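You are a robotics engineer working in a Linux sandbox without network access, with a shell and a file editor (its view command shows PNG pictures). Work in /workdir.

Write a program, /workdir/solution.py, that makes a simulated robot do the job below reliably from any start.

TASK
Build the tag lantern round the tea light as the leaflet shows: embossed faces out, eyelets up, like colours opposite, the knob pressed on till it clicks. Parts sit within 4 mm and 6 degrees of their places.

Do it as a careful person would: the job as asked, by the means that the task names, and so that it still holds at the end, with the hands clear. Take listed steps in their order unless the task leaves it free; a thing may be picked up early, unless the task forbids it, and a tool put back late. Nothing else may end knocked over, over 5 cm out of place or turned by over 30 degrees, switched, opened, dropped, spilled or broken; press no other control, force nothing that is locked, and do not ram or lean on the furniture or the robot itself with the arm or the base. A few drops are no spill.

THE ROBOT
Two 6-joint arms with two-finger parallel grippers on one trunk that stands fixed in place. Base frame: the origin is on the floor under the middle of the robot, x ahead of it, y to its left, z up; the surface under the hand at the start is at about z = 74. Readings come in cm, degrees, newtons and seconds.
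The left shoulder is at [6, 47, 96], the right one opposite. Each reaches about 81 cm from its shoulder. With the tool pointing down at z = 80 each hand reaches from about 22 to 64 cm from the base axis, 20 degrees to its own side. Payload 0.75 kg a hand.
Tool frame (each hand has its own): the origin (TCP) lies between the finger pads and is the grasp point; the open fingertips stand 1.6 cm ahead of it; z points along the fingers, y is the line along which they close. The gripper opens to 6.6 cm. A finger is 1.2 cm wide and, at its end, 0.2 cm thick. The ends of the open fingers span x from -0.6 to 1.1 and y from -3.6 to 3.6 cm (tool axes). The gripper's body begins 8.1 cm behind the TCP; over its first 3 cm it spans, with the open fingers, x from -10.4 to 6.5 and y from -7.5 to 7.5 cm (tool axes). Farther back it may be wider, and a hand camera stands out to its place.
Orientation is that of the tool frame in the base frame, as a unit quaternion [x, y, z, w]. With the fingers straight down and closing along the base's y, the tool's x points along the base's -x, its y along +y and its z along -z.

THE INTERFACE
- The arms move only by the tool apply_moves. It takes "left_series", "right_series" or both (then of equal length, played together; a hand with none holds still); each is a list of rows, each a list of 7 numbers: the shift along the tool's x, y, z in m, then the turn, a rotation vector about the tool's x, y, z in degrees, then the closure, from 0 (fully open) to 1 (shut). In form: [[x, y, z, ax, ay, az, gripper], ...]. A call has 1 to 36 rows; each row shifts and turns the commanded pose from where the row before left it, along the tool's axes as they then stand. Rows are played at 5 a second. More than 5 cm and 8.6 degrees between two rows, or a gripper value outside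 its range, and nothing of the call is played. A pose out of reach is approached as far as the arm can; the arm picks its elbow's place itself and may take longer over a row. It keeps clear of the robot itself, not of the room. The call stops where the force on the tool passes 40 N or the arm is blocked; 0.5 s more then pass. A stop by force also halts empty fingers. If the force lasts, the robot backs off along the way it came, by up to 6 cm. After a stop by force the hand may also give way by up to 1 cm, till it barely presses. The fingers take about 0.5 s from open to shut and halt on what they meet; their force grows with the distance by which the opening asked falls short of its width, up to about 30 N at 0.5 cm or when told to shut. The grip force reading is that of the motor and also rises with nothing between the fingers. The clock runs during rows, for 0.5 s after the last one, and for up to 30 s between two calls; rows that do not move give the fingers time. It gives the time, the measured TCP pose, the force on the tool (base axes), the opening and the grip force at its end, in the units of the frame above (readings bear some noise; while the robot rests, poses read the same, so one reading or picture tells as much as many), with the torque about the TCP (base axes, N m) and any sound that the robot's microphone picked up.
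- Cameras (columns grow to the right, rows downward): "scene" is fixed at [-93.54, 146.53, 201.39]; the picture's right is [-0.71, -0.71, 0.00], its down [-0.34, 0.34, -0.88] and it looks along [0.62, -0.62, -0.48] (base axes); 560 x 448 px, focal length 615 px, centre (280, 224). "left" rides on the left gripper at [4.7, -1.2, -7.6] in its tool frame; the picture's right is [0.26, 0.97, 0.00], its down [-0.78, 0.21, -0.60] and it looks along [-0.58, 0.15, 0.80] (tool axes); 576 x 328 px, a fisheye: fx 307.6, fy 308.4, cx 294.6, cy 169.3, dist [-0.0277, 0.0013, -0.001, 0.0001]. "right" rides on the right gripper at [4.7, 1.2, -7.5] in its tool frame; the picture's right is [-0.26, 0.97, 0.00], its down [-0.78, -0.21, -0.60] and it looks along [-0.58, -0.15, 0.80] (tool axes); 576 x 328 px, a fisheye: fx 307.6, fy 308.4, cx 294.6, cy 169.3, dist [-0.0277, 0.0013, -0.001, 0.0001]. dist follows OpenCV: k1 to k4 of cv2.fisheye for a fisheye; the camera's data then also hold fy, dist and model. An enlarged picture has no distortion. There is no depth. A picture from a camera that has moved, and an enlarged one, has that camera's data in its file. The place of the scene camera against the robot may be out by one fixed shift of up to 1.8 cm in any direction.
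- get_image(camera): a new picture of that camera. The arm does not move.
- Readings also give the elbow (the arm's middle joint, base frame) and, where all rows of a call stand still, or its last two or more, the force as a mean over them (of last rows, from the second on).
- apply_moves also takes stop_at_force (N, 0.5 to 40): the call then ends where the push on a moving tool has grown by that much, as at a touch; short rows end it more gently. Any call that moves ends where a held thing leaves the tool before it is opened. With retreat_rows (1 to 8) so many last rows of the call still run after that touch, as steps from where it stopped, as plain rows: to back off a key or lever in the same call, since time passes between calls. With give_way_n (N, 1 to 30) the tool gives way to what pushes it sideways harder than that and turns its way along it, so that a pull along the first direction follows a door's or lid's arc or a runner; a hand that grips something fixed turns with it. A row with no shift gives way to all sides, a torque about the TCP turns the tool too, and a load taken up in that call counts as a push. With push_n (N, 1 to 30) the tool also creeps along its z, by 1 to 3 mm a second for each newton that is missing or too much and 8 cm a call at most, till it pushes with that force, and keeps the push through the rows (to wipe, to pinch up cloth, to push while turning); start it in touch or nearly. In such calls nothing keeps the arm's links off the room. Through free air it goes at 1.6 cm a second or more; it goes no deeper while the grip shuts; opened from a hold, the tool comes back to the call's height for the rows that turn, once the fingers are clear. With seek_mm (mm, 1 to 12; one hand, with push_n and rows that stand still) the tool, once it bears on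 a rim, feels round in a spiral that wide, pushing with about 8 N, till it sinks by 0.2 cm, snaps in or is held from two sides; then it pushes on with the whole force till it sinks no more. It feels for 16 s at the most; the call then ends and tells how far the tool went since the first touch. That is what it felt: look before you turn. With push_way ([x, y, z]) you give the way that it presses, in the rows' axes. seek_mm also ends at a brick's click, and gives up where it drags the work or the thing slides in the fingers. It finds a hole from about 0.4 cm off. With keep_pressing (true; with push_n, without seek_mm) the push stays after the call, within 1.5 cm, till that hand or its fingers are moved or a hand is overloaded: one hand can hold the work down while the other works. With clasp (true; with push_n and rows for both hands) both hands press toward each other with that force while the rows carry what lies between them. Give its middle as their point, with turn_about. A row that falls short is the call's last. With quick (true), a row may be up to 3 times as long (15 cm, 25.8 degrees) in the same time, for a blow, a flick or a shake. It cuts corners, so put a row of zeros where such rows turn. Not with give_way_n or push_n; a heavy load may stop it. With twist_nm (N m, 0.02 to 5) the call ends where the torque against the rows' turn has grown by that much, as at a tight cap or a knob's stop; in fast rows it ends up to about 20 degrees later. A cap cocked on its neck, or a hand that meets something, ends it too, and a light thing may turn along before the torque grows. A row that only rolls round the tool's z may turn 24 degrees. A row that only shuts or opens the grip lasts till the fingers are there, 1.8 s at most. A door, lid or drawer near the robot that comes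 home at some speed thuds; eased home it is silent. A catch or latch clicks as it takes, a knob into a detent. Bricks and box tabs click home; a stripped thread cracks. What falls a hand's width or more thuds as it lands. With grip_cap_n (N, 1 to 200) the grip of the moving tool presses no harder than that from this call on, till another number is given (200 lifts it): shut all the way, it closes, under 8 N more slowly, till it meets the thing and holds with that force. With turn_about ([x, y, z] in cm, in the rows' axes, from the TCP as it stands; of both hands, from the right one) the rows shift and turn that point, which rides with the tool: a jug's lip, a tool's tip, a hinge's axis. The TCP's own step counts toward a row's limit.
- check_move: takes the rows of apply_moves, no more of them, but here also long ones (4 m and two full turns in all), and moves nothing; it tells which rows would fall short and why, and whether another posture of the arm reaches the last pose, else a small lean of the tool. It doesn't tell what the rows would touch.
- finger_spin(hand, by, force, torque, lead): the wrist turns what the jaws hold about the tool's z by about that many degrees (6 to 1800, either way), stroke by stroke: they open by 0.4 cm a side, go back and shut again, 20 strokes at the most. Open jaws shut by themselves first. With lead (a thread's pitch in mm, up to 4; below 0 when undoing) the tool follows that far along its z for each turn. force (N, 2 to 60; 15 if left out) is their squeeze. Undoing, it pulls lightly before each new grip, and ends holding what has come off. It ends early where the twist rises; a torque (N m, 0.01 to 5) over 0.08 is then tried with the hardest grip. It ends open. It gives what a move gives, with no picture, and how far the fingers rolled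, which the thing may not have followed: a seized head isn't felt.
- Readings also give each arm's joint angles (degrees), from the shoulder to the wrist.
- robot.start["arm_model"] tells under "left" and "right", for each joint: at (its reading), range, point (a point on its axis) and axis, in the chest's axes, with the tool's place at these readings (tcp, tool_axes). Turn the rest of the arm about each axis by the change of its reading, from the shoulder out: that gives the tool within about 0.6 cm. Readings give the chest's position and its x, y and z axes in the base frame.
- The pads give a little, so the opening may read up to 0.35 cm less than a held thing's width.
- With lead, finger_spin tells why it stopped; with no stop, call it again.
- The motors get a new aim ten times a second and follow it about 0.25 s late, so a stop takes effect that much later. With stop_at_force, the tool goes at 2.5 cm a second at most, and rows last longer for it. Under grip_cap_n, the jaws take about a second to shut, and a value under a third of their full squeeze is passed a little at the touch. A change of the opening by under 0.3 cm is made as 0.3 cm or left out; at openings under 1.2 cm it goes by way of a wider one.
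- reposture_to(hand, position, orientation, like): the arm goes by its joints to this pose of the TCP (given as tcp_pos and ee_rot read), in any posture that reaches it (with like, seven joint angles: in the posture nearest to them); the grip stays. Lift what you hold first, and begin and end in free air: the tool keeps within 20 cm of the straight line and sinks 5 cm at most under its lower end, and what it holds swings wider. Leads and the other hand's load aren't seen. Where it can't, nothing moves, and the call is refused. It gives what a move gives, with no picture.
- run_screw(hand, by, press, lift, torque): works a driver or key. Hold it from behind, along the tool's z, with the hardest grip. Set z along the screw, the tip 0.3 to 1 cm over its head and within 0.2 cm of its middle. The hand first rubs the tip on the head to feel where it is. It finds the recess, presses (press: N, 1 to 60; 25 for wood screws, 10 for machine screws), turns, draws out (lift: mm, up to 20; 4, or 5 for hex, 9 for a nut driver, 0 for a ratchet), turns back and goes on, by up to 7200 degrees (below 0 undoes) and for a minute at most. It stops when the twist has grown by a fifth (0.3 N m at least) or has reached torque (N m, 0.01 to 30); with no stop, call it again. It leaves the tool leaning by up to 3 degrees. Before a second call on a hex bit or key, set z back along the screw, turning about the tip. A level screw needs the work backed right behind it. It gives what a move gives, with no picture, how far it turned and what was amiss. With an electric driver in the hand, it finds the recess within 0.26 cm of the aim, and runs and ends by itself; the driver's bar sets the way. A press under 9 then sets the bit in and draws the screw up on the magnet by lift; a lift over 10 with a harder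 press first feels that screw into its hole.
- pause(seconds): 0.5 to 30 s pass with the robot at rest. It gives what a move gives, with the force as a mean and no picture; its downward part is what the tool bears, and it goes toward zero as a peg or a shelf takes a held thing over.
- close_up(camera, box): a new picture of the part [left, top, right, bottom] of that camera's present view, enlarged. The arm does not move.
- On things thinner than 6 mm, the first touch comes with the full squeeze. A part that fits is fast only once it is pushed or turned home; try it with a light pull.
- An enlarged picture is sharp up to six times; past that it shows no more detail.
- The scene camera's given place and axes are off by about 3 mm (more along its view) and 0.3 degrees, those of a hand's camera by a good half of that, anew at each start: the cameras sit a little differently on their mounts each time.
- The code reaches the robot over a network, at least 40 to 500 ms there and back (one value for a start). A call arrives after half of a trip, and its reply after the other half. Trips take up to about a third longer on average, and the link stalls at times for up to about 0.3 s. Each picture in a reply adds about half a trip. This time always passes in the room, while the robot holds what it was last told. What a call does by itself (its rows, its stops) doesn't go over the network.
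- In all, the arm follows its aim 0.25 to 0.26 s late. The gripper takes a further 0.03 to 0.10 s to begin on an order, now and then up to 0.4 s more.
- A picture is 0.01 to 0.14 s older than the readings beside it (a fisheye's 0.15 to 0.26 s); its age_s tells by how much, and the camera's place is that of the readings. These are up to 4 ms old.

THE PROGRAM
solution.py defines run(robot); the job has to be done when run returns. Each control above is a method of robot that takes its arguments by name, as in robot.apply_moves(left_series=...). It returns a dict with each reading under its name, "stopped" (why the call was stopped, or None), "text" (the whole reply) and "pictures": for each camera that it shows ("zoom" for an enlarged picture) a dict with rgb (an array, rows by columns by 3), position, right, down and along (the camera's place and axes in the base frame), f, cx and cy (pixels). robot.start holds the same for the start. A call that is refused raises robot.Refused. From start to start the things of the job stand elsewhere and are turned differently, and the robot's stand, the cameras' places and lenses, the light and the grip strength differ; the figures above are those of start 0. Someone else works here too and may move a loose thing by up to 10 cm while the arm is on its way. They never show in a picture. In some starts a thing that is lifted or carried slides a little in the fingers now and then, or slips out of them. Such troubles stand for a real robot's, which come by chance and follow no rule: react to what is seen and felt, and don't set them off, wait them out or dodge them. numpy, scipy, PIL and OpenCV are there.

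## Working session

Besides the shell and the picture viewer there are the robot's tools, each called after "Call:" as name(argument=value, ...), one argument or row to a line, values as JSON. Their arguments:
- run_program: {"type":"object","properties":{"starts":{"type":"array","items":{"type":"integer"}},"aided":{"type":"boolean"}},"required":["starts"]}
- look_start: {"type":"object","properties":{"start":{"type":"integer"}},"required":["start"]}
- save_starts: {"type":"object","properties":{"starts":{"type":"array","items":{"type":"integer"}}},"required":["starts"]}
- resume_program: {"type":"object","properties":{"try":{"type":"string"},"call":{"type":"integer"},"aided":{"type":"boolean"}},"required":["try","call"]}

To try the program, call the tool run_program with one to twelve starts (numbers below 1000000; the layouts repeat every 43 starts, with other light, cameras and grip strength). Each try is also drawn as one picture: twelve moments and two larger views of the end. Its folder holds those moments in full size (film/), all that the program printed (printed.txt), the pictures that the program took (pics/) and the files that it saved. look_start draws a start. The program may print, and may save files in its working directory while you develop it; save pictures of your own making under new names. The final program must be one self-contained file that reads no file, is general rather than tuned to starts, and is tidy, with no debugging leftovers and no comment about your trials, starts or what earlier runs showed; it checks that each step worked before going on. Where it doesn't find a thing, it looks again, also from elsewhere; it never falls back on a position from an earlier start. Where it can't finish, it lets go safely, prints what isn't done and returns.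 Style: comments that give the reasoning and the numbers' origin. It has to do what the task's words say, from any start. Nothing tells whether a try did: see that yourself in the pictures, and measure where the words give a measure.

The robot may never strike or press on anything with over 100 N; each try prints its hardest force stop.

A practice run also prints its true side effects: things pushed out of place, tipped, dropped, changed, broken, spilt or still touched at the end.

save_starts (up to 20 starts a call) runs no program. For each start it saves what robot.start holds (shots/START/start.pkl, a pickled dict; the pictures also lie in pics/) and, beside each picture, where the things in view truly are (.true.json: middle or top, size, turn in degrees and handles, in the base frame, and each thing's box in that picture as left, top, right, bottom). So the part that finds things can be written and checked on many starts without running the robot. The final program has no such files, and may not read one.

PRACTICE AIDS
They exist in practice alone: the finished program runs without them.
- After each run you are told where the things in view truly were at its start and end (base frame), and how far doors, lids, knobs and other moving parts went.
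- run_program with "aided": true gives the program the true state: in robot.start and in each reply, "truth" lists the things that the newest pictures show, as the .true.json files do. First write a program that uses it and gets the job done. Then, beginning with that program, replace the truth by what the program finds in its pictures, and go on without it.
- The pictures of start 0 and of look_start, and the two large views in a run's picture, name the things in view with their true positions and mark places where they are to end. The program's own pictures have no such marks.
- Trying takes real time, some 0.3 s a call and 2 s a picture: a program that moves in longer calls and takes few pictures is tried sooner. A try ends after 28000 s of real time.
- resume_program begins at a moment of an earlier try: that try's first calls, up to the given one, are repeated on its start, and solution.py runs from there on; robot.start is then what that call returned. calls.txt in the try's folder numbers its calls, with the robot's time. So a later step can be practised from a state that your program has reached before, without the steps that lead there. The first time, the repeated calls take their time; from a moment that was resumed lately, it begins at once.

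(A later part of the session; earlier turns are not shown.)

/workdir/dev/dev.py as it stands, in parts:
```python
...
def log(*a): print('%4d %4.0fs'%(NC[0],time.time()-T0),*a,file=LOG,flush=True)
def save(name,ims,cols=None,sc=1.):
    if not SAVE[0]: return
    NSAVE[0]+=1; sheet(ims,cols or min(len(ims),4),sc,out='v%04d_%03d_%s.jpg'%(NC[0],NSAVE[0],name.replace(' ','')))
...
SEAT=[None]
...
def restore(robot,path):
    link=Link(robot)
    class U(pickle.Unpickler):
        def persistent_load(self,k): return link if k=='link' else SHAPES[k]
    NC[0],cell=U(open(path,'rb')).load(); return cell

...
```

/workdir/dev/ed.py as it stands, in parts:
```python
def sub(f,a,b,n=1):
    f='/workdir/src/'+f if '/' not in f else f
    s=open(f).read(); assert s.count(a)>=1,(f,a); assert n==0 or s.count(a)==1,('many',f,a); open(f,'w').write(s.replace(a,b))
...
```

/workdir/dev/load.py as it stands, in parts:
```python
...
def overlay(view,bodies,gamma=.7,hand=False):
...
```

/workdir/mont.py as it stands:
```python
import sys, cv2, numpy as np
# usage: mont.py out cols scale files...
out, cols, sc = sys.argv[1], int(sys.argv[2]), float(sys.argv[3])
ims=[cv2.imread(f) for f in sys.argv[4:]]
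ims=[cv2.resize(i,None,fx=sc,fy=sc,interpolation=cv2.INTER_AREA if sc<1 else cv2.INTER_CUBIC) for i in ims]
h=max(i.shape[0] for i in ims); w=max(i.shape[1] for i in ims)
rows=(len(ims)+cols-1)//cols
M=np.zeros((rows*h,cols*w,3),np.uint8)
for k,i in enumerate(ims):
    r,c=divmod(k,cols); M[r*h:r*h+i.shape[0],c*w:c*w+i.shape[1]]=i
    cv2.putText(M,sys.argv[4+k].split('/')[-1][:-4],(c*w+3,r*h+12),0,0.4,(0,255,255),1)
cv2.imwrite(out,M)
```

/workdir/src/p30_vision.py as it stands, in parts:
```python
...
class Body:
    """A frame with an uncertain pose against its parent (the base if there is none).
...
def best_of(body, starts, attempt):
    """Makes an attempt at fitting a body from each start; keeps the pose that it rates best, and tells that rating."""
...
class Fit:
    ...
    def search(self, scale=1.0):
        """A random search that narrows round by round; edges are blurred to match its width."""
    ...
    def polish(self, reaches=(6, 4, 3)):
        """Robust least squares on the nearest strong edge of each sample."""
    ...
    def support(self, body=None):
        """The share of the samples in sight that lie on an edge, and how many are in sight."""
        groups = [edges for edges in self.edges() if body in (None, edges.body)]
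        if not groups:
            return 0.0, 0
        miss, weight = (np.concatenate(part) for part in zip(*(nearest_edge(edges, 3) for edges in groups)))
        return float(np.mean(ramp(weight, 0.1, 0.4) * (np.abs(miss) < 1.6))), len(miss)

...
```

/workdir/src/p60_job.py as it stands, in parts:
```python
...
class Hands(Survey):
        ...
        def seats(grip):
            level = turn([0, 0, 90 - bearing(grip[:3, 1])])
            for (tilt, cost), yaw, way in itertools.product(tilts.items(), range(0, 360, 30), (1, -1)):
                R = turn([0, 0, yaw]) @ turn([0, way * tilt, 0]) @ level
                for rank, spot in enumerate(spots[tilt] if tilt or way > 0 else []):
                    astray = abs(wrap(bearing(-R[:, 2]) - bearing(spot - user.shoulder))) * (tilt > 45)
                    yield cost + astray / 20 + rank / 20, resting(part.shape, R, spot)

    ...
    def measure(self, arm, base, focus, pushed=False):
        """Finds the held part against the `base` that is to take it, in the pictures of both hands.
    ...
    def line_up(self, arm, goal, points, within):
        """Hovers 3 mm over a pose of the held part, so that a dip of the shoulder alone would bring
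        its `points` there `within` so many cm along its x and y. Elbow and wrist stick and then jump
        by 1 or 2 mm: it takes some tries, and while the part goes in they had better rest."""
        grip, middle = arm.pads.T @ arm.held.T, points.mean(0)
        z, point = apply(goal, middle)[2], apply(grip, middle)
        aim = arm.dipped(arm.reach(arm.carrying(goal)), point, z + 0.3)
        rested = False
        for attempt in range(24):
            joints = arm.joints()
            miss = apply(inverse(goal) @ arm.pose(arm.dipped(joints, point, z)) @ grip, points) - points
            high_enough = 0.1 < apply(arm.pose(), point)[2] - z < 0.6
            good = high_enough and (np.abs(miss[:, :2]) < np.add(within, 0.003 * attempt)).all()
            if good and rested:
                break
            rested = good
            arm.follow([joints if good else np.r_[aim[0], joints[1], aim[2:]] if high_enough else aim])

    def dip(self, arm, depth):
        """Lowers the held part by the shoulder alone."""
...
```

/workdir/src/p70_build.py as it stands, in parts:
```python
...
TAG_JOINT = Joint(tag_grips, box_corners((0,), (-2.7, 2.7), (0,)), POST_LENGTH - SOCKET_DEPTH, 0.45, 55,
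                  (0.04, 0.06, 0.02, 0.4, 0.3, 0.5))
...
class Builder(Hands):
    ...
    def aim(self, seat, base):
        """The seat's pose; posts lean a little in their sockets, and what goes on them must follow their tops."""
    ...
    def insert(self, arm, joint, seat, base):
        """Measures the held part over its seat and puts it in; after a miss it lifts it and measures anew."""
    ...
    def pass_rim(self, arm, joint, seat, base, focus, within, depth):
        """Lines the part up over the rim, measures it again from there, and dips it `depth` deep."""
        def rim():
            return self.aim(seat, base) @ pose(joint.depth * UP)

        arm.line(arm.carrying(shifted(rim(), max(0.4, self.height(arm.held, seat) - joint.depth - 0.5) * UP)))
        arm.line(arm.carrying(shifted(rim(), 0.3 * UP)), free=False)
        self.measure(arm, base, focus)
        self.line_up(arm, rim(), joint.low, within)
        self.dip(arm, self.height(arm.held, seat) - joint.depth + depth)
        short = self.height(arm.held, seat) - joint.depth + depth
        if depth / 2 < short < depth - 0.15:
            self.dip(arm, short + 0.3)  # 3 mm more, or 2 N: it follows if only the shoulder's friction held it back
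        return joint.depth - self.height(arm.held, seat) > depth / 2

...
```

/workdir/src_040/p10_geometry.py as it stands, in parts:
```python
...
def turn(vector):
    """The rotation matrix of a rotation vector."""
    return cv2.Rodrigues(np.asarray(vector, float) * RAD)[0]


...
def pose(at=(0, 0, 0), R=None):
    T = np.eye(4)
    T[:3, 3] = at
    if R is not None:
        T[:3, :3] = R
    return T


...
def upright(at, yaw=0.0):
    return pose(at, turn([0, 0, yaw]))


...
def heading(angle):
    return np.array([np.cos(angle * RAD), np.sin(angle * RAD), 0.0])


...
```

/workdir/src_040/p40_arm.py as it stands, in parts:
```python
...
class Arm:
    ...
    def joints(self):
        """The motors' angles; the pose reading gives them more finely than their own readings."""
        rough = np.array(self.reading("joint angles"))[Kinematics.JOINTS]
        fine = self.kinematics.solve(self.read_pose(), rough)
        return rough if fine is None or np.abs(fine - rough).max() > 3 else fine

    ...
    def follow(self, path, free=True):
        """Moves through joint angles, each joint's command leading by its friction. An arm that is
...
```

```bash
cd /workdir; cat src/p20_shapes.py
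```

```text
# ======================================================================================
# Shapes: what the parts and the hand look like, as edges to be found in pictures and
# convex solids that hide what lies behind them.
# ======================================================================================

class Shape:
    """Edge samples (point, direction, the normals of both faces) and convex solids."""

    def __init__(self, *colours):
        self.colours = colours  # tests for what lies inside an edge; most parts have just one
        self.samples = np.zeros((0, 16))
        self.solids = []
        self.corners = np.zeros((0, 3))
        self.dots = np.zeros((0, 3))  # along the solids' edges, for measuring gaps

    def edge(self, a, b, n1, n2, smooth=False, inner=False, colour=0, sided=False, step=0.2, margin=0.08):
        """A smooth edge shows only as an outline; behind an inner one lies the part itself;
        a sided one is the rim of its first face, and shows only with that."""
        a, b = np.array(a, float), np.array(b, float)
        length = np.linalg.norm(b - a)
        margin = min(margin, length / 3)
        count = max(1, int(round((length - 2 * margin) / step)))
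        at = margin + (np.arange(count) + 0.5) * (length - 2 * margin) / count
        rest = np.r_[(b - a) / length, unit(np.array(n1, float)), unit(np.array(n2, float)), smooth, inner, colour, sided]
        rows = np.c_[a + at[:, None] * rest[:3], np.tile(rest, (count, 1))]
        self.samples = np.vstack([self.samples, rows])

    def loop(self, corners, face, hole=False, **options):
        """The rim of a flat face, or of a hole in it; corners run anticlockwise about `face`."""
        for a, b in zip(corners, np.roll(corners, -1, axis=0)):
            self.edge(a, b, face, np.cross(b - a, face) * (-1 if hole else 1), **options)

    def solid(self, points, edges=True, **options):
        hull, dots = ConvexHull(points), [self.dots]
        for i, neighbours in enumerate(hull.neighbors):
            for j in neighbours[neighbours > i]:
                n1, n2 = hull.equations[i, :3], hull.equations[j, :3]
                if n1 @ n2 < 0.9999:
                    a, b = points[np.intersect1d(hull.simplices[i], hull.simplices[j])]
                    dots.append(np.linspace(a, b, min(int(np.linalg.norm(b - a) / 0.7), 24) + 2))
                    if edges:
                        self.edge(a, b, n1, n2, **{"smooth": n1 @ n2 > 0.75, **options})
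        dots = np.vstack(dots)
        self.dots = dots[np.unique(np.round(dots / 0.25), axis=0, return_index=True)[1]]
        self.solids.append(hull_planes(points))
        self.corners = np.vstack([self.corners, points])
        self.low, self.high = self.corners.min(0), self.corners.max(0)
        return self

    def distance(self, points, far=6.0):
        """How near the nearest of the points comes (never overstated; below 0 inside)."""
        points = points[((points > self.low - far) & (points < self.high + far)).all(1)]
        if not len(points):
            return far
        return min(far, *((points @ planes[:, :3].T + planes[:, 3]).max(1).min() for planes in self.solids))

    def hides(self, eye, points):
        """Which of the points the solids hide from the eye (both in the shape's frame)."""
        hidden = np.zeros(len(points), bool)
        if not len(points) or (np.maximum(eye, points.max(0)) < self.low).any() or (
                np.minimum(eye, points.min(0)) > self.high).any():
            return hidden
        way = eye - points
        far = np.linalg.norm(way, axis=1)
        way = way / far[:, None]
        for planes in self.solids:
            if (planes[:, :3] @ eye + planes[:, 3]).max() < 0:
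                continue  # the camera's own housing
            height = points @ planes[:, :3].T + planes[:, 3] + 0.015  # an edge must not hide itself
            rate = way @ planes[:, :3].T
            cross = -height / np.where(np.abs(rate) < 1e-9, 1e-9, rate)
            enter = np.where(rate < 0, cross, 0).max(1).clip(0)
            leave = np.where(rate >= 0, cross, np.inf).min(1)
            hidden |= enter < np.minimum(leave, far)
        return hidden


def gap_between(shape, T, other, U):
    """The gap between two shapes: where convex solids meet, an edge of one enters the other."""
    across = inverse(U) @ T
    corners = apply(across, shape.corners)
    apart = np.maximum(corners.min(0) - other.high, other.low - corners.max(0)).max()
    if apart > 3:
        return apart
    near = other.distance(apply(across, shape.dots))
    return min(near, shape.distance(apply(inverse(across), other.dots)))


def square(half, z, centre=(0, 0)):
    return np.array([[centre[0] + half * x, centre[1] + half * y, z]
                     for x, y in ((1, -1), (1, 1), (-1, 1), (-1, -1))])


def circle(radius, z, centre=(0, 0), sides=24):
    return round_stack((radius, z), sides=sides) + [centre[0], centre[1], 0]


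TABLE_Z = 74.0
BOARD_Z = TABLE_Z + 0.8
FOOT_HEIGHT = 2.2
PITCH = 3.15  # sockets, posts and the frame's holes lie this far from both centre lines
CORNERS = [np.array([x * PITCH, y * PITCH, 0.0]) for x, y in ((1, 1), (-1, 1), (-1, -1), (1, -1))]
SOCKET_DEPTH = 1.6
RECESS_DEPTH = 0.5
POST_LENGTH = 12.6
PIN_LENGTH = 0.8
TAG_WIDTH, TAG_HEIGHT = 5.4, 10.8
FRAME_HEIGHT = 1.0
SPIGOT_DEPTH = 1.0
CUPOLA_TOP = 3.6
FINGER_END = (-0.16, 0.8), (0, 0.28), 1.6  # its span along the tool's x, outward from the pad, and its z


def make_foot():
    """Origin: the middle of the top face."""
    shape = Shape(is_walnut)
    shape.solid(square_stack((5, -FOOT_HEIGHT), (5, 0)), edges=False)
    shape.loop(square(5, 0), UP, margin=0.5, step=0.3)
    shape.loop(square(5, -FOOT_HEIGHT)[::-1], -UP, margin=0.5, step=0.6)
    for corner in CORNERS:
        shape.loop(square(0.825, 0, corner), UP, hole=True, inner=True, margin=0.12)
    shape.loop(circle(2.0, 0, sides=40), UP, hole=True, inner=True, step=0.4)
    return shape


def make_post():
    """Origin: the middle of the lower end. A groove 0.32 wide runs down each face."""
    shape = Shape(is_black)
    top = POST_LENGTH
    shape.solid(square_stack((0.8, 0), (0.8, top)), edges=False)
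    shape.solid(round_stack((0.35, top), (0.35, top + 0.5), (0.15, top + PIN_LENGTH), sides=8), edges=False)
    for k in range(4):
        x, y, _ = turn([0, 0, 90 * k]).T
        shape.edge(0.8 * (x + y), 0.8 * (x + y) + (top - 0.15) * UP, x, y, step=0.3)
        for side in (y, -y):
            lip, mouth = 0.8 * x + 0.16 * side, 0.8 * x + 0.24 * side + top * UP
            shape.edge(lip, lip + (top - 0.3) * UP, x, -side, inner=True, step=0.7)
            shape.edge(lip, 0.8 * (x + side), x, -UP, step=0.08, margin=0.05)
            shape.edge(mouth, 0.8 * (x + side) + top * UP, x, UP, step=0.1, margin=0.04)
            shape.edge(mouth, mouth - 0.35 * x, -side, UP, inner=True, step=0.1, margin=0.04)
    return shape


def make_tag(colour):
    """Origin: the middle of the lower edge; the embossed, coloured face looks along +x."""
    shape = Shape(colour, is_card)
    y, z = TAG_WIDTH / 2, TAG_HEIGHT
    face = np.array([[0.1, y, 0], [0.1, y, z - 0.73], [0.1, y - 0.73, z],
                     [0.1, 0.73 - y, z], [0.1, -y, z - 0.73], [0.1, -y, 0]])
    shape.solid(np.vstack([face, face * [-1, 1, 1]]), edges=False)
    x = np.array([1.0, 0, 0])
    for a, b in zip(face, np.roll(face, -1, axis=0)):
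        # The coloured face counts wherever it shows; the bare back and rim only where they make the outline.
        rim = unit(np.cross(b - a, x))
        shape.edge(a, b, x, rim, sided=True, step=0.25)
        shape.edge(a, b, rim, x, smooth=True, colour=1, sided=True, step=0.25)
        shape.edge(a - 0.2 * x, b - 0.2 * x, rim, -x, smooth=True, colour=1, step=0.25)
    return shape


def make_tea_light():
    """Origin: the middle of the underside."""
    shape = Shape(is_white).solid(round_stack((1.9, 0), (1.9, 1.65), sides=40))
    return shape.solid(round_stack((0.3, 1.65), (0.42, 2.3), (0.05, 3.6), sides=8), edges=False)


def make_frame():
    """Origin: the middle of the underside."""
    shape = Shape(is_walnut)
    for k in range(4):
        shape.solid(box_corners((2.2, 4.5), (-4.5, 4.5), (0, FRAME_HEIGHT)) @ turn([0, 0, 90 * k]), edges=False)
    for z, way in ((FRAME_HEIGHT, 1), (0, -1)):
        shape.loop(square(4.5, z)[::way], way * UP, step=0.3)
        shape.loop(square(2.2, z)[::way], way * UP, hole=True, inner=True, step=0.3)
    for corner in CORNERS:
        shape.loop(circle(0.4, FRAME_HEIGHT, corner, sides=12), UP, hole=True, inner=True)
    return shape


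def make_roof():
    """Origin: the middle of the eaves' underside; below it the spigot, above the cupola and its pin."""
    shape = Shape(is_copper)
    shape.solid(square_stack((4.3, 0), (4.3, 0.2), (1.47, 1.97)), step=0.3)
    shape.solid(square_stack((1.49, 1.96), (1.49, CUPOLA_TOP - 0.2), (1.3, CUPOLA_TOP)), inner=True, step=0.15)
    shape.solid(round_stack((0.3, 0), (0.3, 0.6), (0.17, PIN_LENGTH), sides=12) + CUPOLA_TOP * UP, inner=True)
    return shape.solid(square_stack((2.1, -SPIGOT_DEPTH), (2.1, 0)), edges=False)


def make_knob():
    """Origin: the middle; the hole is in the flange, at the lower end."""
    shape = Shape(is_black).solid(round_stack((0.8, -1.1), (0.8, -0.9), (0.66, -0.7), sides=20), step=0.15)
    shape.loop(circle(0.3, -1.1, sides=12)[::-1], -UP, hole=True, inner=True)
    ball = (0.66, -0.7), (1.0, -0.2), (1.0, 0.6), (0.65, 1.0), (0.02, 1.1)
    return shape.solid(round_stack(*ball, sides=20), smooth=True, step=0.15)


def finger_section(x, y, z, opening, side):
    return box_corners(x, (side * (opening / 2 + y[0]), side * (opening / 2 + y[1])), (z,))


def make_fingertips(opening):
    """The fingers' last 3 cm in the tool frame, whose outline the hand's own camera sees."""
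    shape = Shape(is_black)
    for side in (1, -1):
        sections = FINGER_END, ((-1.24, 1.42), (0.29, 1.5), -1.4)
        shape.solid(np.vstack([finger_section(*section, opening, side) for section in sections]), smooth=True, step=0.08)
    shape.samples = shape.samples[shape.samples[:, 2] > -1.3]
    return shape


@functools.lru_cache(None)
def make_hand(opening, margin=0.0):
    """The hand in its tool frame: two wedge fingers, the rail, the motor and two cameras."""
    shape = Shape()
    m = margin
    sections = FINGER_END, ((-2.8, 2.8), (0.35, 2.2), -4.0), ((-2.8, 2.8), (0.45, 2.7), -5.5), ((-2.1, 2.1), (0.45, 2.7), -8.1)
    for side in (1, -1):
        shape.solid(np.vstack([finger_section(np.add(x, (-m, m)), np.add(y, (-m, m)), z + m * (z > 0), opening, side)
                               for x, y, z in sections]), edges=False)
    for x, y, z in (((-2.2, 2.2), (-7.5, 7.5), (-10.8, -8.1)), ((-3.6, 3.6), (-4.5, 4.5), (-11.0, -10.2)),
                    ((-4.2, 2.2), (-3.0, 3.0), (-20.0, -10.2)), ((-13.5, -4.0), (-2.4, 2.4), (-15.0, -9.4)),
                    ((2.2, 6.5), (-2.4, 2.4), (-10.6, -8.1))):
        shape.solid(box_corners(*[(low - m, high + m) for low, high in (x, y, z)]), edges=False)
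    return shape


def make_blocks(*boxes):
    """An obstacle made of boxes, each given by its ranges in x, y and z."""
    shape = Shape()
    for box in boxes:
        shape.solid(box_corners(*box), edges=False)
    return shape


# The boards' origins are the middles of their top faces, x pointing away from the robot.
SLAB = (-13, 13), (-13, 13), (TABLE_Z - BOARD_Z, 0)
POST_PLACES = [(8.5, y) for y in (-9, -3, 3, 9)]
TAG_PLACES = [(x, y) for x in (4, 10) for y in (-5.5, 5.5)]
POST_BOARD = make_blocks(SLAB, ((6.7, 10.3), (-10.9, 10.9), (0, 1.4)),
                         *[((-8.5, -0.5), (y - 0.5, y + 0.5), (0, 0.8)) for y in (2.3, 9.9)])
TAG_BOARD = make_blocks(SLAB, ((-9.5, -3.4), (1.4, 7.5), (0, 1.0)),
                        *[((x - 1, x + 1), (y - 3.2, y + 3.2), (0, 2.2)) for x, y in TAG_PLACES])
FOREARM = make_blocks(((-3.2, 3.2), (-3.2, 3.2), (-3, 33)))
FOOT, POST, TEA_LIGHT, FRAME, ROOF = make_foot(), make_post(), make_tea_light(), make_frame(), make_roof()
PINK_TAG, TEAL_TAG, KNOB = make_tag(is_pink), make_tag(is_teal), make_knob()
```

```bash
cd /workdir; awk '$1>=318 && $1<=456' runs/042_start260/log.txt | cut -c1-300 | grep -v "side 0"; cat dev/lu.py; cat dev/ed.py
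```

```text
 318  358s confirm True [-0.03  0.02  0.  ] [ 0.1  0.  -0.6] [  0.9 902. ] post at [31.68 -3.99 81.3 ] yaw 100 tilt 0.1 | err [-0.12  0.31  0.  ] yaw -0 true tilt 0
 318  358s == checkpoint 06
 318  358s plan right tag pick lean 0 toward -66 x [ 0.1 -1.   0. ] seat lean 0 toward 179 x [-0.98 -0.18  0.  ] [34.78 -3.39 76.2 ] tilt 0 q [ 18.  39.  70.   0.  70. -82.] [56. 39. 68.  0. 72. 41.]
 325  365s   at grip [  0.77 251.  ] tag at [ 55.52 -31.37  80.2 ] yaw -175 tilt 0.2 | err [-0.18 -0.07 -0.  ] yaw 0 true tilt 90
 333  368s   settled [-0.69 -0.01 -1.06] mm
 334  368s took [  0.12 249.  ] open 0.1 F [-4.3, -1.1, -0.3] tag at [ 55.44 -31.35  80.11] yaw -175 tilt 0.3 | err [-0.16 -0.05 -0.09] yaw 0 true tilt 90
 335  369s   touchy line miss [-0.06  0.03 -0.84 -0.08  0.81 -0.11] F [1.8, 1.2, -3.7]
 345  384s   touchy line miss [ 0.03 -0.14 -0.07 -0.1   0.05 -0.27] F [7.5, 9.1, 1.1]
 373  405s   lined up [[-1.5, -0.1], [-1.5, -0.1]] rel [-0.07 -0.08  0.65] [-0.4 -0.1 -0. ]
 374  406s   dipped rel [-0.4   0.06 -0.8 ] [ 0.6  1.4 -0. ] F [-5.6, -7.9, -1.6]
 379  418s   touchy line miss [ 0.1  -0.   -0.02 -0.12 -0.1  -0.09] F [7.1, 9.5, 0.7]
 380  419s   touchy line miss [ 0.04  0.   -0.31 -0.   -0.08 -0.07] F [5.4, 8.4, 0.1]
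 381  419s   touchy line miss [ 0.01  0.01  0.11  0.22 -0.04 -0.06] F [1.9, 1.7, 2.1]
 382  420s   touchy line miss [ 0.09  0.02  0.33  0.16 -0.4  -0.06] F [-0.1, 0.9, 2.0]
 383  421s   touchy line miss [-0.16  0.08  0.2   0.3   0.2  -0.15] F [0.1, -0.4, 1.3]
 384  422s   touchy line miss [ 0.22 -0.02  0.13 -0.17 -0.45  0.1 ] F [-1.1, 0.2, 2.7]
 389  436s   touchy line miss [-0.08 -0.11 -0.35 -0.19  0.43  0.02] F [-5.7, -8.7, -2.8]
 395  446s   touchy line miss [-0.09  0.03 -0.29 -0.38  0.18  0.07] F [6.0, 10.4, 1.6]
 413  459s   lined up [[0.7, 0.9], [0.6, 0.9]] rel [0.12 0.04 0.42] [-0.1 -0.4  0.1]
 414  460s   dipped rel [-0.1   0.24 -0.88] [0.8 0.7 0.2] F [-4.0, -5.4, -0.5]
 419  473s   touchy line miss [-0.01 -0.05 -0.05 -0.13  0.09 -0.03] F [-5.1, -7.5, -1.8]
 425  483s   touchy line miss [-0.04  0.12 -0.09  0.34  0.17  0.1 ] F [6.5, 8.3, 1.1]
 443  497s   lined up [[-0.3, 1.0], [-0.4, 1.0]] rel [0.03 0.04 0.52] [-0.2 -0.3  0.1]
 444  498s   dipped rel [-0.12  0.19 -0.68] [0.7 0.7 0.1] F [-5.0, -8.2, -1.2]
 449  507s   touchy line miss [-0.02 -0.03 -0.15  0.11  0.02 -0.02] F [-4.7, -5.8, -2.4]
 455  518s   touchy line miss [-0.1  -0.02  0.13  0.39  0.12  0.04] F [3.7, 4.4, 0.0]
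import re,glob,sys,numpy as np
rows=[]
for f in sorted(sum((glob.glob(f'/workdir/runs/{r}_*/log.txt') for r in sys.argv[1:]),[])):
    L=open(f).read().split('\n')
    for i,l in enumerate(L):
        if 'lined up' in l and 'grooves' in L[i-1]:
            n=int(l.split()[0])-int(L[i-1].split()[0]); m=np.array(eval(re.search(r'lined up (\[\[.*?\]\])',l)[1]))
            d=np.array(re.search(r'rel \[([^\]]*)\]',L[i+1])[1].split(),float)
            ms=[]; end=''
            for k in L[i+1:]:
                if 'confirm' in k: end='in' if 'True' in k else 'NO'; break
                if 'lined up' in k or 'RECOVER' in k: end='miss'; break
                if 'grooves' in k:
                    z=float(re.search(r'rel \[([^\]]*)\]',k)[1].split()[2]); g=np.array(eval(re.search(r'grooves (\[\[.*?\]\])',k)[1]))
                    if len(ms)<2 and (z<-.3 or not ms): ms.append((z,round(np.ptp(g[:,1]),2),abs(g[:,0]).max()))
            rows.append((f.split('/')[-2],int(l.split()[0]),n,m.mean(0).round(1),d,ms,end))
print(len(rows),sum(r[-1]=='in' for r in rows))
for r in rows:
    if '260' in r[0] and 400<r[1]<1020: continue
    if r[-1]!='in' or r[2]>=22 or abs(r[4][0])>.2: print(*r)
def sub(f,a,b,n=1):
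    f='/workdir/src/'+f if '/' not in f else f
    s=open(f).read(); assert s.count(a)>=1,(f,a); assert n==0 or s.count(a)==1,('many',f,a); open(f,'w').write(s.replace(a,b))
def cut(f,a,b,new):
    f='/workdir/src/'+f; s=open(f).read(); i=s.index(a); j=s.index(b,i) if b else len(s); open(f,'w').write(s[:i]+new+s[j:])
```

```bash
cd /workdir/dev; python lu.py 039 040 041 042 | cut -c1-200
```

```text
203 124
039_start101 338 23 [-0.9  0.5] [-0.14  0.   -0.38] [(-0.77, np.float64(6.31), np.float64(0.09)), (-6.93, np.float64(6.94), np.float64(0.19))] miss
039_start101 386 20 [0.4 0.1] [ 0.3   0.25 -0.79] [(-0.79, np.float64(6.41), np.float64(0.06)), (-6.99, np.float64(6.49), np.float64(0.02))] in
039_start101 444 7 [ 0.  -0.3] [ 0.11 -0.12 -0.24] [(-0.87, np.float64(6.52), np.float64(0.03)), (-6.86, np.float64(6.36), np.float64(0.09))] miss
039_start101 493 21 [-0.9 -0.4] [-0.3  -0.28 -1.09] [(-1.13, np.float64(6.59), np.float64(0.11))] miss
039_start101 569 5 [-0.2  0. ] [ 0.01 -0.06 -0.33] [(-0.78, np.float64(6.29), np.float64(0.01)), (-6.9, np.float64(6.26), np.float64(0.06))] miss
039_start101 672 15 [0.  0.5] [ 0.05  0.08 -0.57] [(-0.59, np.float64(6.37), np.float64(0.05)), (-6.93, np.float64(6.34), np.float64(0.06))] miss
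039_start101 710 11 [-0.1  0.2] [-0.01  0.05 -0.02] [(1.05, np.float64(6.27), np.float64(0.29))] miss
039_start113 430 8 [-0.2 -0.2] [ 0.08 -0.18  0.  ] [(1.07, np.float64(6.32), np.float64(0.04))] miss
039_start113 449 7 [0.2 0.2] [ 0.   -0.04 -0.14] [(1.38, np.float64(6.25), np.float64(0.01))] miss
039_start113 469 8 [-0.6 -0.2] [-0.16  0.04 -0.31] [(1.38, np.float64(6.25), np.float64(0.11))] miss
039_start113 487 5 [ 0.5 -0.6] [-0.04 -0.02 -0.21] [(-0.51, np.float64(6.26), np.float64(0.06)), (-6.92, np.float64(6.35), np.float64(0.06))] miss
039_start113 532 17 [-0.5  0.5] [-0.21  0.29 -0.69] [(-0.7, np.float64(6.5), np.float64(0.07)), (-7.15, np.float64(6.45), np.float64(0.03))] in
039_start113 583 2 [0.  0.6] [ 0.    0.01 -0.44] [(-0.43, np.float64(6.31), np.float64(0.01)), (-6.97, np.float64(6.37), np.float64(0.03))] miss
039_start113 624 14 [ 0.4 -0.5] [ 0.24 -0.31 -0.85] [(-0.81, np.float64(6.6), np.float64(0.34))] miss
039_start113 724 24 [-0.4 -0.2] [-0.22 -0.18 -0.05] [(1.23, np.float64(6.28), np.float64(0.2))] miss
039_start113 757 21 [-0.2  0.6] [-0.04  0.21 -0.69] [(-0.67, np.float64(6.39), np.float64(0.06)), (-6.83, np.float64(6.22), np.float64(0.04))] miss
039_start113 861 8 [0.4 0. ] [ 0.02 -0.06 -0.71] [(-0.67, np.float64(6.33), np.float64(0.02)), (-7.26, np.float64(6.7), np.float64(0.44))] miss
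039_start140 389 8 [-0.4  0.4] [-0.18  0.16 -0.65] [(-0.68, np.float64(6.36), np.float64(0.09)), (-6.93, np.float64(6.91), np.float64(0.17))] miss
039_start140 506 24 [0.  0.2] [-0.01 -0.05 -0.71] [(-0.73, np.float64(6.31), np.float64(0.05)), (-6.96, np.float64(6.27), np.float64(0.05))] miss
039_start140 601 3 [0.  0.3] [-0.14  0.17 -0.71] [(-0.7, np.float64(6.41), np.float64(0.06)), (-6.89, np.float64(6.32), np.float64(0.04))] miss
039_start140 690 7 [0.4 0. ] [ 0.24 -0.03 -0.86] [(-0.88, np.float64(6.3), np.float64(0.05)), (-7.06, np.float64(6.26), np.float64(0.06))] miss
039_start140 731 14 [0.4 0.6] [ 0.02  0.18 -0.01] [(1.13, np.float64(6.28), np.float64(0.41))] miss
039_start182 302 15 [0.2 1.1] [-0.19  0.11 -0.42] [(-0.4, np.float64(6.33), np.float64(0.08)), (-7.03, np.float64(6.35), np.float64(0.04))] miss
039_start182 425 24 [ 0.4 -0.1] [-0.18 -0.21 -0.94] [(-1.01, np.float64(6.41), np.float64(0.07)), (-7.06, np.float64(6.48), np.float64(0.04))] miss
039_start182 523 8 [0.2 0.6] [-0.19  0.17 -0.81] [(-0.75, np.float64(6.41), np.float64(0.06)), (-6.85, np.float64(6.3), np.float64(0.03))] miss
039_start182 617 14 [-0.5  0.2] [ 0.25 -0.15 -0.88] [(-0.88, np.float64(6.3), np.float64(0.04)), (-6.99, np.float64(6.5), np.float64(0.05))] miss
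039_start50 557 12 [-0.4  0.6] [-0.01  0.06 -0.5 ] [(-0.47, np.float64(6.32), np.float64(0.02)), (-6.94, np.float64(6.42), np.float64(0.09))] miss
039_start50 652 3 [-0.   0.1] [-0.02  0.05 -0.23] [(-0.93, np.float64(6.4), np.float64(0.06)), (-6.95, np.float64(6.25), np.float64(0.07))] miss
039_start50 746 10 [-0.2 -0.6] [-0.06 -0.01 -0.77] [(-0.78, np.float64(6.31), np.float64(0.04)), (-6.97, np.float64(6.7), np.float64(0.17))] miss
039_start50 848 24 [1.2 0.2] [ 0.18  0.16 -0.03] [(1.28, np.float64(6.28), np.float64(0.28))] miss
039_start50 863 3 [0.2 0.8] [ 0.01  0.04 -0.67] [(-0.65, np.float64(6.31), np.float64(0.02)), (-6.94, np.float64(6.28), np.float64(0.07))] miss
039_start53 357 15 [0.1 0.8] [-0.15  0.18 -0.35] [(-0.75, np.float64(6.54), np.float64(0.2)), (-7.09, np.float64(6.25), np.float64(0.08))] miss
039_start53 459 9 [-0.   0.5] [-0.27 -0.16 -0.87] [(-0.85, np.float64(6.4), np.float64(0.07)), (-6.81, np.float64(6.27), np.float64(0.07))] miss
039_start53 571 11 [ 0.2 -1.1] [-0.23 -0.04 -0.66] [(-0.68, np.float64(6.33), np.float64(0.07)), (-6.87, np.float64(6.28), np.float64(0.02))] miss
039_start53 660 4 [ 0.  -0.3] [ 0.15 -0.04 -0.8 ] [(-0.8, np.float64(6.3), np.float64(0.05)), (-6.83, np.float64(6.31), np.float64(0.04))] miss
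039_start69 308 9 [-0.6 -0.3] [-0.27 -0.01  0.01] [(1.46, np.float64(6.23), np.float64(0.38))] miss
039_start69 326 6 [-0.4 -0.8] [-0.15  0.01 -0.52] [(-0.53, np.float64(6.24), np.float64(0.08)), (-6.9, np.float64(6.2), np.float64(0.07))] miss
039_start69 425 11 [ 0.6 -0.9] [ 0.07 -0.08 -0.65] [(-0.66, np.float64(6.35), np.float64(0.07)), (-6.79, np.float64(6.9), np.float64(0.13))] miss
039_start69 528 10 [-0.2  0.7] [ 0.01  0.21 -0.42] [(-0.41, np.float64(6.52), np.float64(0.05)), (-6.9, np.float64(6.44), np.float64(0.07))] miss
039_start69 620 9 [0.2 0.3] [-0.15  0.19 -0.84] [(-0.84, np.float64(6.44), np.float64(0.06)), (-6.83, np.float64(6.29), np.float64(0.05))] miss
039_start69 662 15 [0.8 0.8] [ 0.21 -0.11 -0.04] [(1.07, np.float64(6.29), np.float64(0.29))] miss
039_start93 361 16 [-0.7  0.7] [-0.03  0.2  -0.61] [(-0.58, np.float64(6.4), np.float64(0.07)), (-7.04, np.float64(6.34), np.float64(0.09))] miss
039_start93 452 10 [0.6 0.7] [ 0.01  0.11 -0.49] [(-0.46, np.float64(6.35), np.float64(0.01)), (-6.89, np.float64(6.28), np.float64(0.01))] miss
039_start93 483 4 [-0.4 -0.2] [-0.27 -0.16 -0.88] [(-0.87, np.float64(6.41), np.float64(0.07)), (-7.02, np.float64(6.27), np.float64(0.07))] in
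039_start93 541 12 [-0.2  0.2] [-0.07  0.05 -0.66] [(-0.66, np.float64(6.34), np.float64(0.05)), (-6.93, np.float64(6.51), np.float64(0.17))] miss
039_start93 647 16 [-0.4  0.9] [-0.    0.07 -0.67] [(-0.64, np.float64(6.34), np.float64(0.01)), (-6.97, np.float64(6.33), np.float64(0.06))] miss
041_start114 386 19 [-0.8 -0. ] [-0.21 -0.03 -0.  ] [(1.51, np.float64(6.28), np.float64(0.26))] miss
041_start201 344 1 [ 0.  -0.5] [-0.23 -0.02 -0.7 ] [(-0.67, np.float64(6.31), np.float64(0.06)), (-7.09, np.float64(6.4), np.float64(0.04))] in
041_start221 371 24 [-0.6  1.2] [-0.01  0.17 -0.72] [(-0.68, np.float64(6.35), np.float64(0.01)), (-7.05, np.float64(6.27), np.float64(0.05))] in
041_start224 333 22 [1. 1.] [ 0.03  0.17 -0.42] [(-0.42, np.float64(6.42), np.float64(0.03)), (-6.96, np.float64(6.34), np.float64(0.05))] in
041_start224 536 24 [0.2 0.6] [ 0.09  0.09 -0.56] [(-0.61, np.float64(6.41), np.float64(0.06)), (-7.0, np.float64(6.43), np.float64(0.05))] in
041_start227 378 20 [-0.6 -0.5] [-0.29 -0.12  0.01] [(1.36, np.float64(6.25), np.float64(0.36))] miss
041_start227 523 6 [-0.4  0. ] [-0.37  0.32 -0.93] [(-0.98, np.float64(6.5), np.float64(0.04)), (-6.87, np.float64(6.27), np.float64(0.08))] in
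041_start230 303 8 [-0.6  0.7] [-0.3  -0.05  0.01] [(1.25, np.float64(6.29), np.float64(0.43))] miss
041_start239 326 8 [ 0.4 -1. ] [ 0.12 -0.22  0.18] [(1.65, np.float64(6.29), np.float64(0.24))] miss
041_start239 345 7 [-0.   0.6] [-0.11 -0.16 -0.25] [(1.65, np.float64(6.28), np.float64(0.02))] miss
041_start239 428 8 [0.3 0.5] [ 0.17  0.17 -0.93] [(-0.92, np.float64(6.39), np.float64(0.06)), (-6.76, np.float64(6.89), np.float64(0.18))] miss
042_start236 419 7 [0.1 0.8] [ 0.08  0.18 -0.1 ] [(1.83, np.float64(6.44), np.float64(0.08))] miss
042_start236 498 12 [-0.7  0.7] [-0.24  0.22 -1.08] [(-1.11, np.float64(6.42), np.float64(0.05)), (-6.92, np.float64(6.26), np.float64(0.0))] in
042_start236 545 2 [-0.2 -0.3] [ 0.21 -0.14 -0.76] [(-0.8, np.float64(6.33), np.float64(0.04)), (-7.09, np.float64(6.3), np.float64(0.06))] in
042_start258 503 24 [1.  1.8] [ 0.25  0.14 -0.57] [(-0.57, np.float64(6.41), np.float64(0.06)), (-7.12, np.float64(6.52), np.float64(0.03))] in
042_start260 373 24 [-1.5 -0.1] [-0.4   0.06 -0.8 ] [(-0.82, np.float64(6.33), np.float64(0.08)), (-6.9, np.float64(6.7), np.float64(0.05))] miss
042_start262 428 6 [0.2 0. ] [-0.25  0.08 -0.59] [(-0.58, np.float64(6.35), np.float64(0.06)), (-6.97, np.float64(6.32), np.float64(0.01))] in
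042_start263 331 24 [-0.4  0.8] [-0.25  0.1  -0.01] [(1.42, np.float64(6.27), np.float64(0.3))] miss
042_start263 494 16 [-0.4 -0.7] [-0.21 -0.   -0.98] [(-1.01, np.float64(6.34), np.float64(0.05)), (-7.01, np.float64(6.33), np.float64(0.06))] in
042_start263 553 6 [-0.1  1. ] [ 0.21 -0.1  -1.26] [(-1.27, np.float64(6.35), np.float64(0.04)), (-6.92, np.float64(6.29), np.float64(0.04))] in
042_start266 528 17 [-0.6 -0.2] [-0.22  0.03 -0.71] [(-0.7, np.float64(6.32), np.float64(0.06)), (-7.04, np.float64(6.34), np.float64(0.07))] in
042_start266 583 7 [0.2 0. ] [ 0.28 -0.09 -0.85] [(-0.84, np.float64(6.35), np.float64(0.05)), (-6.88, np.float64(6.54), np.float64(0.03))] in
042_start268 408 10 [0.4 0.2] [ 0.23 -0.01 -0.48] [(-0.45, np.float64(6.31), np.float64(0.08)), (-6.66, np.float64(6.77), np.float64(0.05))] miss
042_start268 441 7 [ 0.  -0.4] [ 0.   -0.04 -0.67] [(-0.67, np.float64(6.31), np.float64(0.06)), (-7.04, np.float64(6.9), np.float64(0.13))] miss
042_start269 522 18 [0.8 1.1] [ 0.22  0.06 -0.9 ] [(-0.89, np.float64(6.41), np.float64(0.06)), (-7.2, np.float64(6.42), np.float64(0.04))] in
042_start271 348 24 [-1.9  1. ] [-0.5   0.02 -0.02] [(1.48, np.float64(6.29), np.float64(0.59))] miss
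042_start272 479 6 [-0.1  0.4] [-0.24  0.08 -0.9 ] [(-0.91, np.float64(6.35), np.float64(0.05)), (-6.96, np.float64(6.4), np.float64(0.08))] in
042_start272 539 11 [0.5 0.8] [ 0.26  0.09 -0.81] [(-0.83, np.float64(6.35), np.float64(0.05)), (-6.98, np.float64(6.45), np.float64(0.05))] in
042_start278 440 11 [ 0.5 -0.7] [ 0.08 -0.23 -0.4 ] [(-0.79, np.float64(6.62), np.float64(0.09))] miss
042_start278 527 4 [0.  0.5] [ 0.21  0.08 -0.8 ] [(-0.79, np.float64(6.34), np.float64(0.04)), (-6.82, np.float64(6.33), np.float64(0.01))] in
042_start287 554 9 [0.4 0.4] [ 0.23 -0.17 -0.98] [(-1.0, np.float64(6.27), np.float64(0.05)), (-7.05, np.float64(6.24), np.float64(0.05))] in
```

```bash
cd /workdir; cp -r src src_042; cd dev; python - <<'E'
from ed import *
sub('p60_job.py','''        by 1 or 2 mm: it takes some tries, and while the part goes in they had better rest."""''',
'''        by 1 or 2 mm: it takes some tries, and while the part goes in they had better rest. Tells whether it got there."""''')
sub('p60_job.py','''            if good and rested:
                break
            rested = good
            arm.follow([joints if good else np.r_[aim[0], joints[1], aim[2:]] if high_enough else aim])
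''','''            if good and rested:
                return True
            rested = good
            arm.follow([joints if good else np.r_[aim[0], joints[1], aim[2:]] if high_enough else aim])
        return False
''')
sub('p70_build.py','''        self.line_up(arm, rim(), joint.low, within)
''','''        if not self.line_up(arm, rim(), joint.low, within):
            return False
''')
E
cat > /workdir/solution.py <<'E'
import sys; sys.path.insert(0,'/workdir/dev')
from dev import *
def run(robot):
    try:
        c=restore(robot,'/workdir/runs/042_start260/cp_rec576.pkl')
        arm=c.right; tag=arm.held
        seat=Body(upright(PITCH*heading(90),90),parent=c.foot)
        seat=min([Body(upright(PITCH*heading(s),s),parent=c.foot) for s in (0,90,180,270)],key=lambda s:np.linalg.norm(s.at-tag.at))
        base=[b for b in c.posts if np.linalg.norm((b.at-seat.at)[:2])<5]
        focus=c.focus(tag,seat,TAG_JOINT); SEAT[0]=(seat,base,TAG_JOINT,tag)
        fit=c.measure(arm,base,focus)
        for post in c.posts:
            s0=fit.support(post); T0=c.seats[post]; d0=post.doubt
            starts=[pose(T0[:3,3]+0.8*UP,turn(5*heading(w))@T0[:3,:3]) for w in range(0,360,45)]
            post.doubt=np.array([.05,.05,.4,1.5,1.5,1]); t=time.time()
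            s=best_of(post,starts,lambda:Fit(fit.views,[post],[post]).search().polish().support()[0])
            log('post',post in base,s0,s,(post.T-T0)[:3,3],post.T[:2,2]/RAD,time.time()-t)
            save('lean',[overlay(v,[post]) for v in fit.views])
            post.T,post.doubt=T0,d0
    except Exception: log(traceback.format_exc())
E
```

```text
(no output)
```

Call:
resume_program(
  try="042_start260",
  call=576,
  aided=true,
)

```text
start 260: the program ran to its end; ended at 929 s after 4 calls; force stops 0; side effects: lantern tag is still touched; picture: runs/043_start260/film.png
truly, at the start (base frame, cm): lantern foot middle [51.3, 2.6, 75.1], turned -148.0 degrees; battery tea light middle [39.8, 12.5, 76.3], turned 160.0 degrees; grooved post middle [53.5, 35.5, 81.5], turned -90.0 degrees; grooved post middle [53.5, 29.5, 81.5], turned -90.0 degrees; grooved post middle [53.5, 23.5, 81.5], turned -90.0 degrees; grooved post middle [53.5, 17.5, 81.5], turned -90.0 degrees; pink pierced tag middle [48.7, -20.9, 80.2], turned -85.0 degrees; teal pierced tag middle [49.7, -31.8, 80.2], turned -85.0 degrees; pink pierced tag middle [55.7, -31.3, 80.2], turned -85.0 degrees; teal pierced tag middle [54.7, -20.4, 80.2], turned -85.0 degrees; lantern top frame middle [46.8, 29.5, 75.8], turned -88.0 degrees; copper roof middle [34.1, -16.1, 77.5], turned -107.0 degrees; roof knob middle [44.0, -43.1, 75.1], turned 13.0 degrees; lantern tag board middle [45.2, -26.7, 75.5], turned -85.0 degrees
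truly, at the end (base frame, cm): lantern foot middle [35.5, -6.8, 75.1], turned -170.0 degrees; battery tea light middle [35.5, -6.9, 77.5], turned 168.0 degrees; grooved post middle [31.8, -4.3, 81.3], turned -170.0 degrees; grooved post middle [39.0, -3.1, 82.3], turned -170.0 degrees; grooved post middle [32.9, -10.5, 81.3], turned -170.0 degrees; grooved post middle [39.1, -9.4, 81.3], turned -169.0 degrees; pink pierced tag middle [48.6, -20.9, 80.2], turned -85.0 degrees; teal pierced tag middle [49.6, -31.9, 80.2], turned -85.0 degrees; pink pierced tag middle [34.9, -3.7, 94.0], turned -171.0 degrees; teal pierced tag middle [54.6, -20.4, 80.2], turned -85.0 degrees; lantern top frame middle [46.8, 29.6, 75.8], turned -88.0 degrees; copper roof middle [39.4, -35.0, 77.4], turned 179.0 degrees; roof knob middle [44.0, -43.1, 75.1], turned 13.0 degrees; lantern tag board middle [45.1, -26.7, 75.5], turned -85.0 degrees; lantern post board middle [44.9, 26.6, 75.1], turned -90.0 degrees
```

```bash
cd /workdir; cat runs/043_start260/log.txt | cut -c1-300; ls runs/043_start260/*.jpg; python mont.py j.png 1 0.8 runs/043_start260/*lean.jpg
```

```text
 578  254s   side 0.70 foot at [35.6  -7.11 75.1 ] yaw 12 tilt 0.0 | err [ 0.1  -0.31  0.  ] yaw 2 true tilt 0
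 580  257s   measure rel [0.03 0.13 1.36] [ 0.7  0.1 -0.3] grooves [[0.01, -3.35], [-0.04, 3.03]] own/side 0.88/238 0.88/103 sup [0.93, 0.96, 0.94, 0.39, 0.86, 0.88] pads [-0.02  0.01 -0.06] [-0.1  0.  -0. ] tops [[0.11, -0.07], [0.02, 0.0]]
 580  258s post False (0.958319673228385, 603) 0.9560481503010692 [ 0.06 -0.07  0.  ] [-0.27  0.29] 0.7681431770324707
 580  259s post False (0.936259707720376, 435) 0.9454079438934923 [-0.01 -0.01  0.01] [0.02 0.09] 0.577707052230835
 580  259s post True (0.3864720000275354, 678) 0.8767646673836262 [ 0.01 -0.    1.04] [ 8.23 -1.5 ] 0.7778527736663818
 580  260s post True (0.8611987243216062, 394) 0.8719760305027212 [ 0.08 -0.05  0.  ] [-0.29  0.26] 0.7229251861572266
runs/043_start260/v0580_001_m_tag.jpg
runs/043_start260/v0580_002_lean.jpg
runs/043_start260/v0580_003_lean.jpg
runs/043_start260/v0580_004_lean.jpg
runs/043_start260/v0580_005_lean.jpg
```

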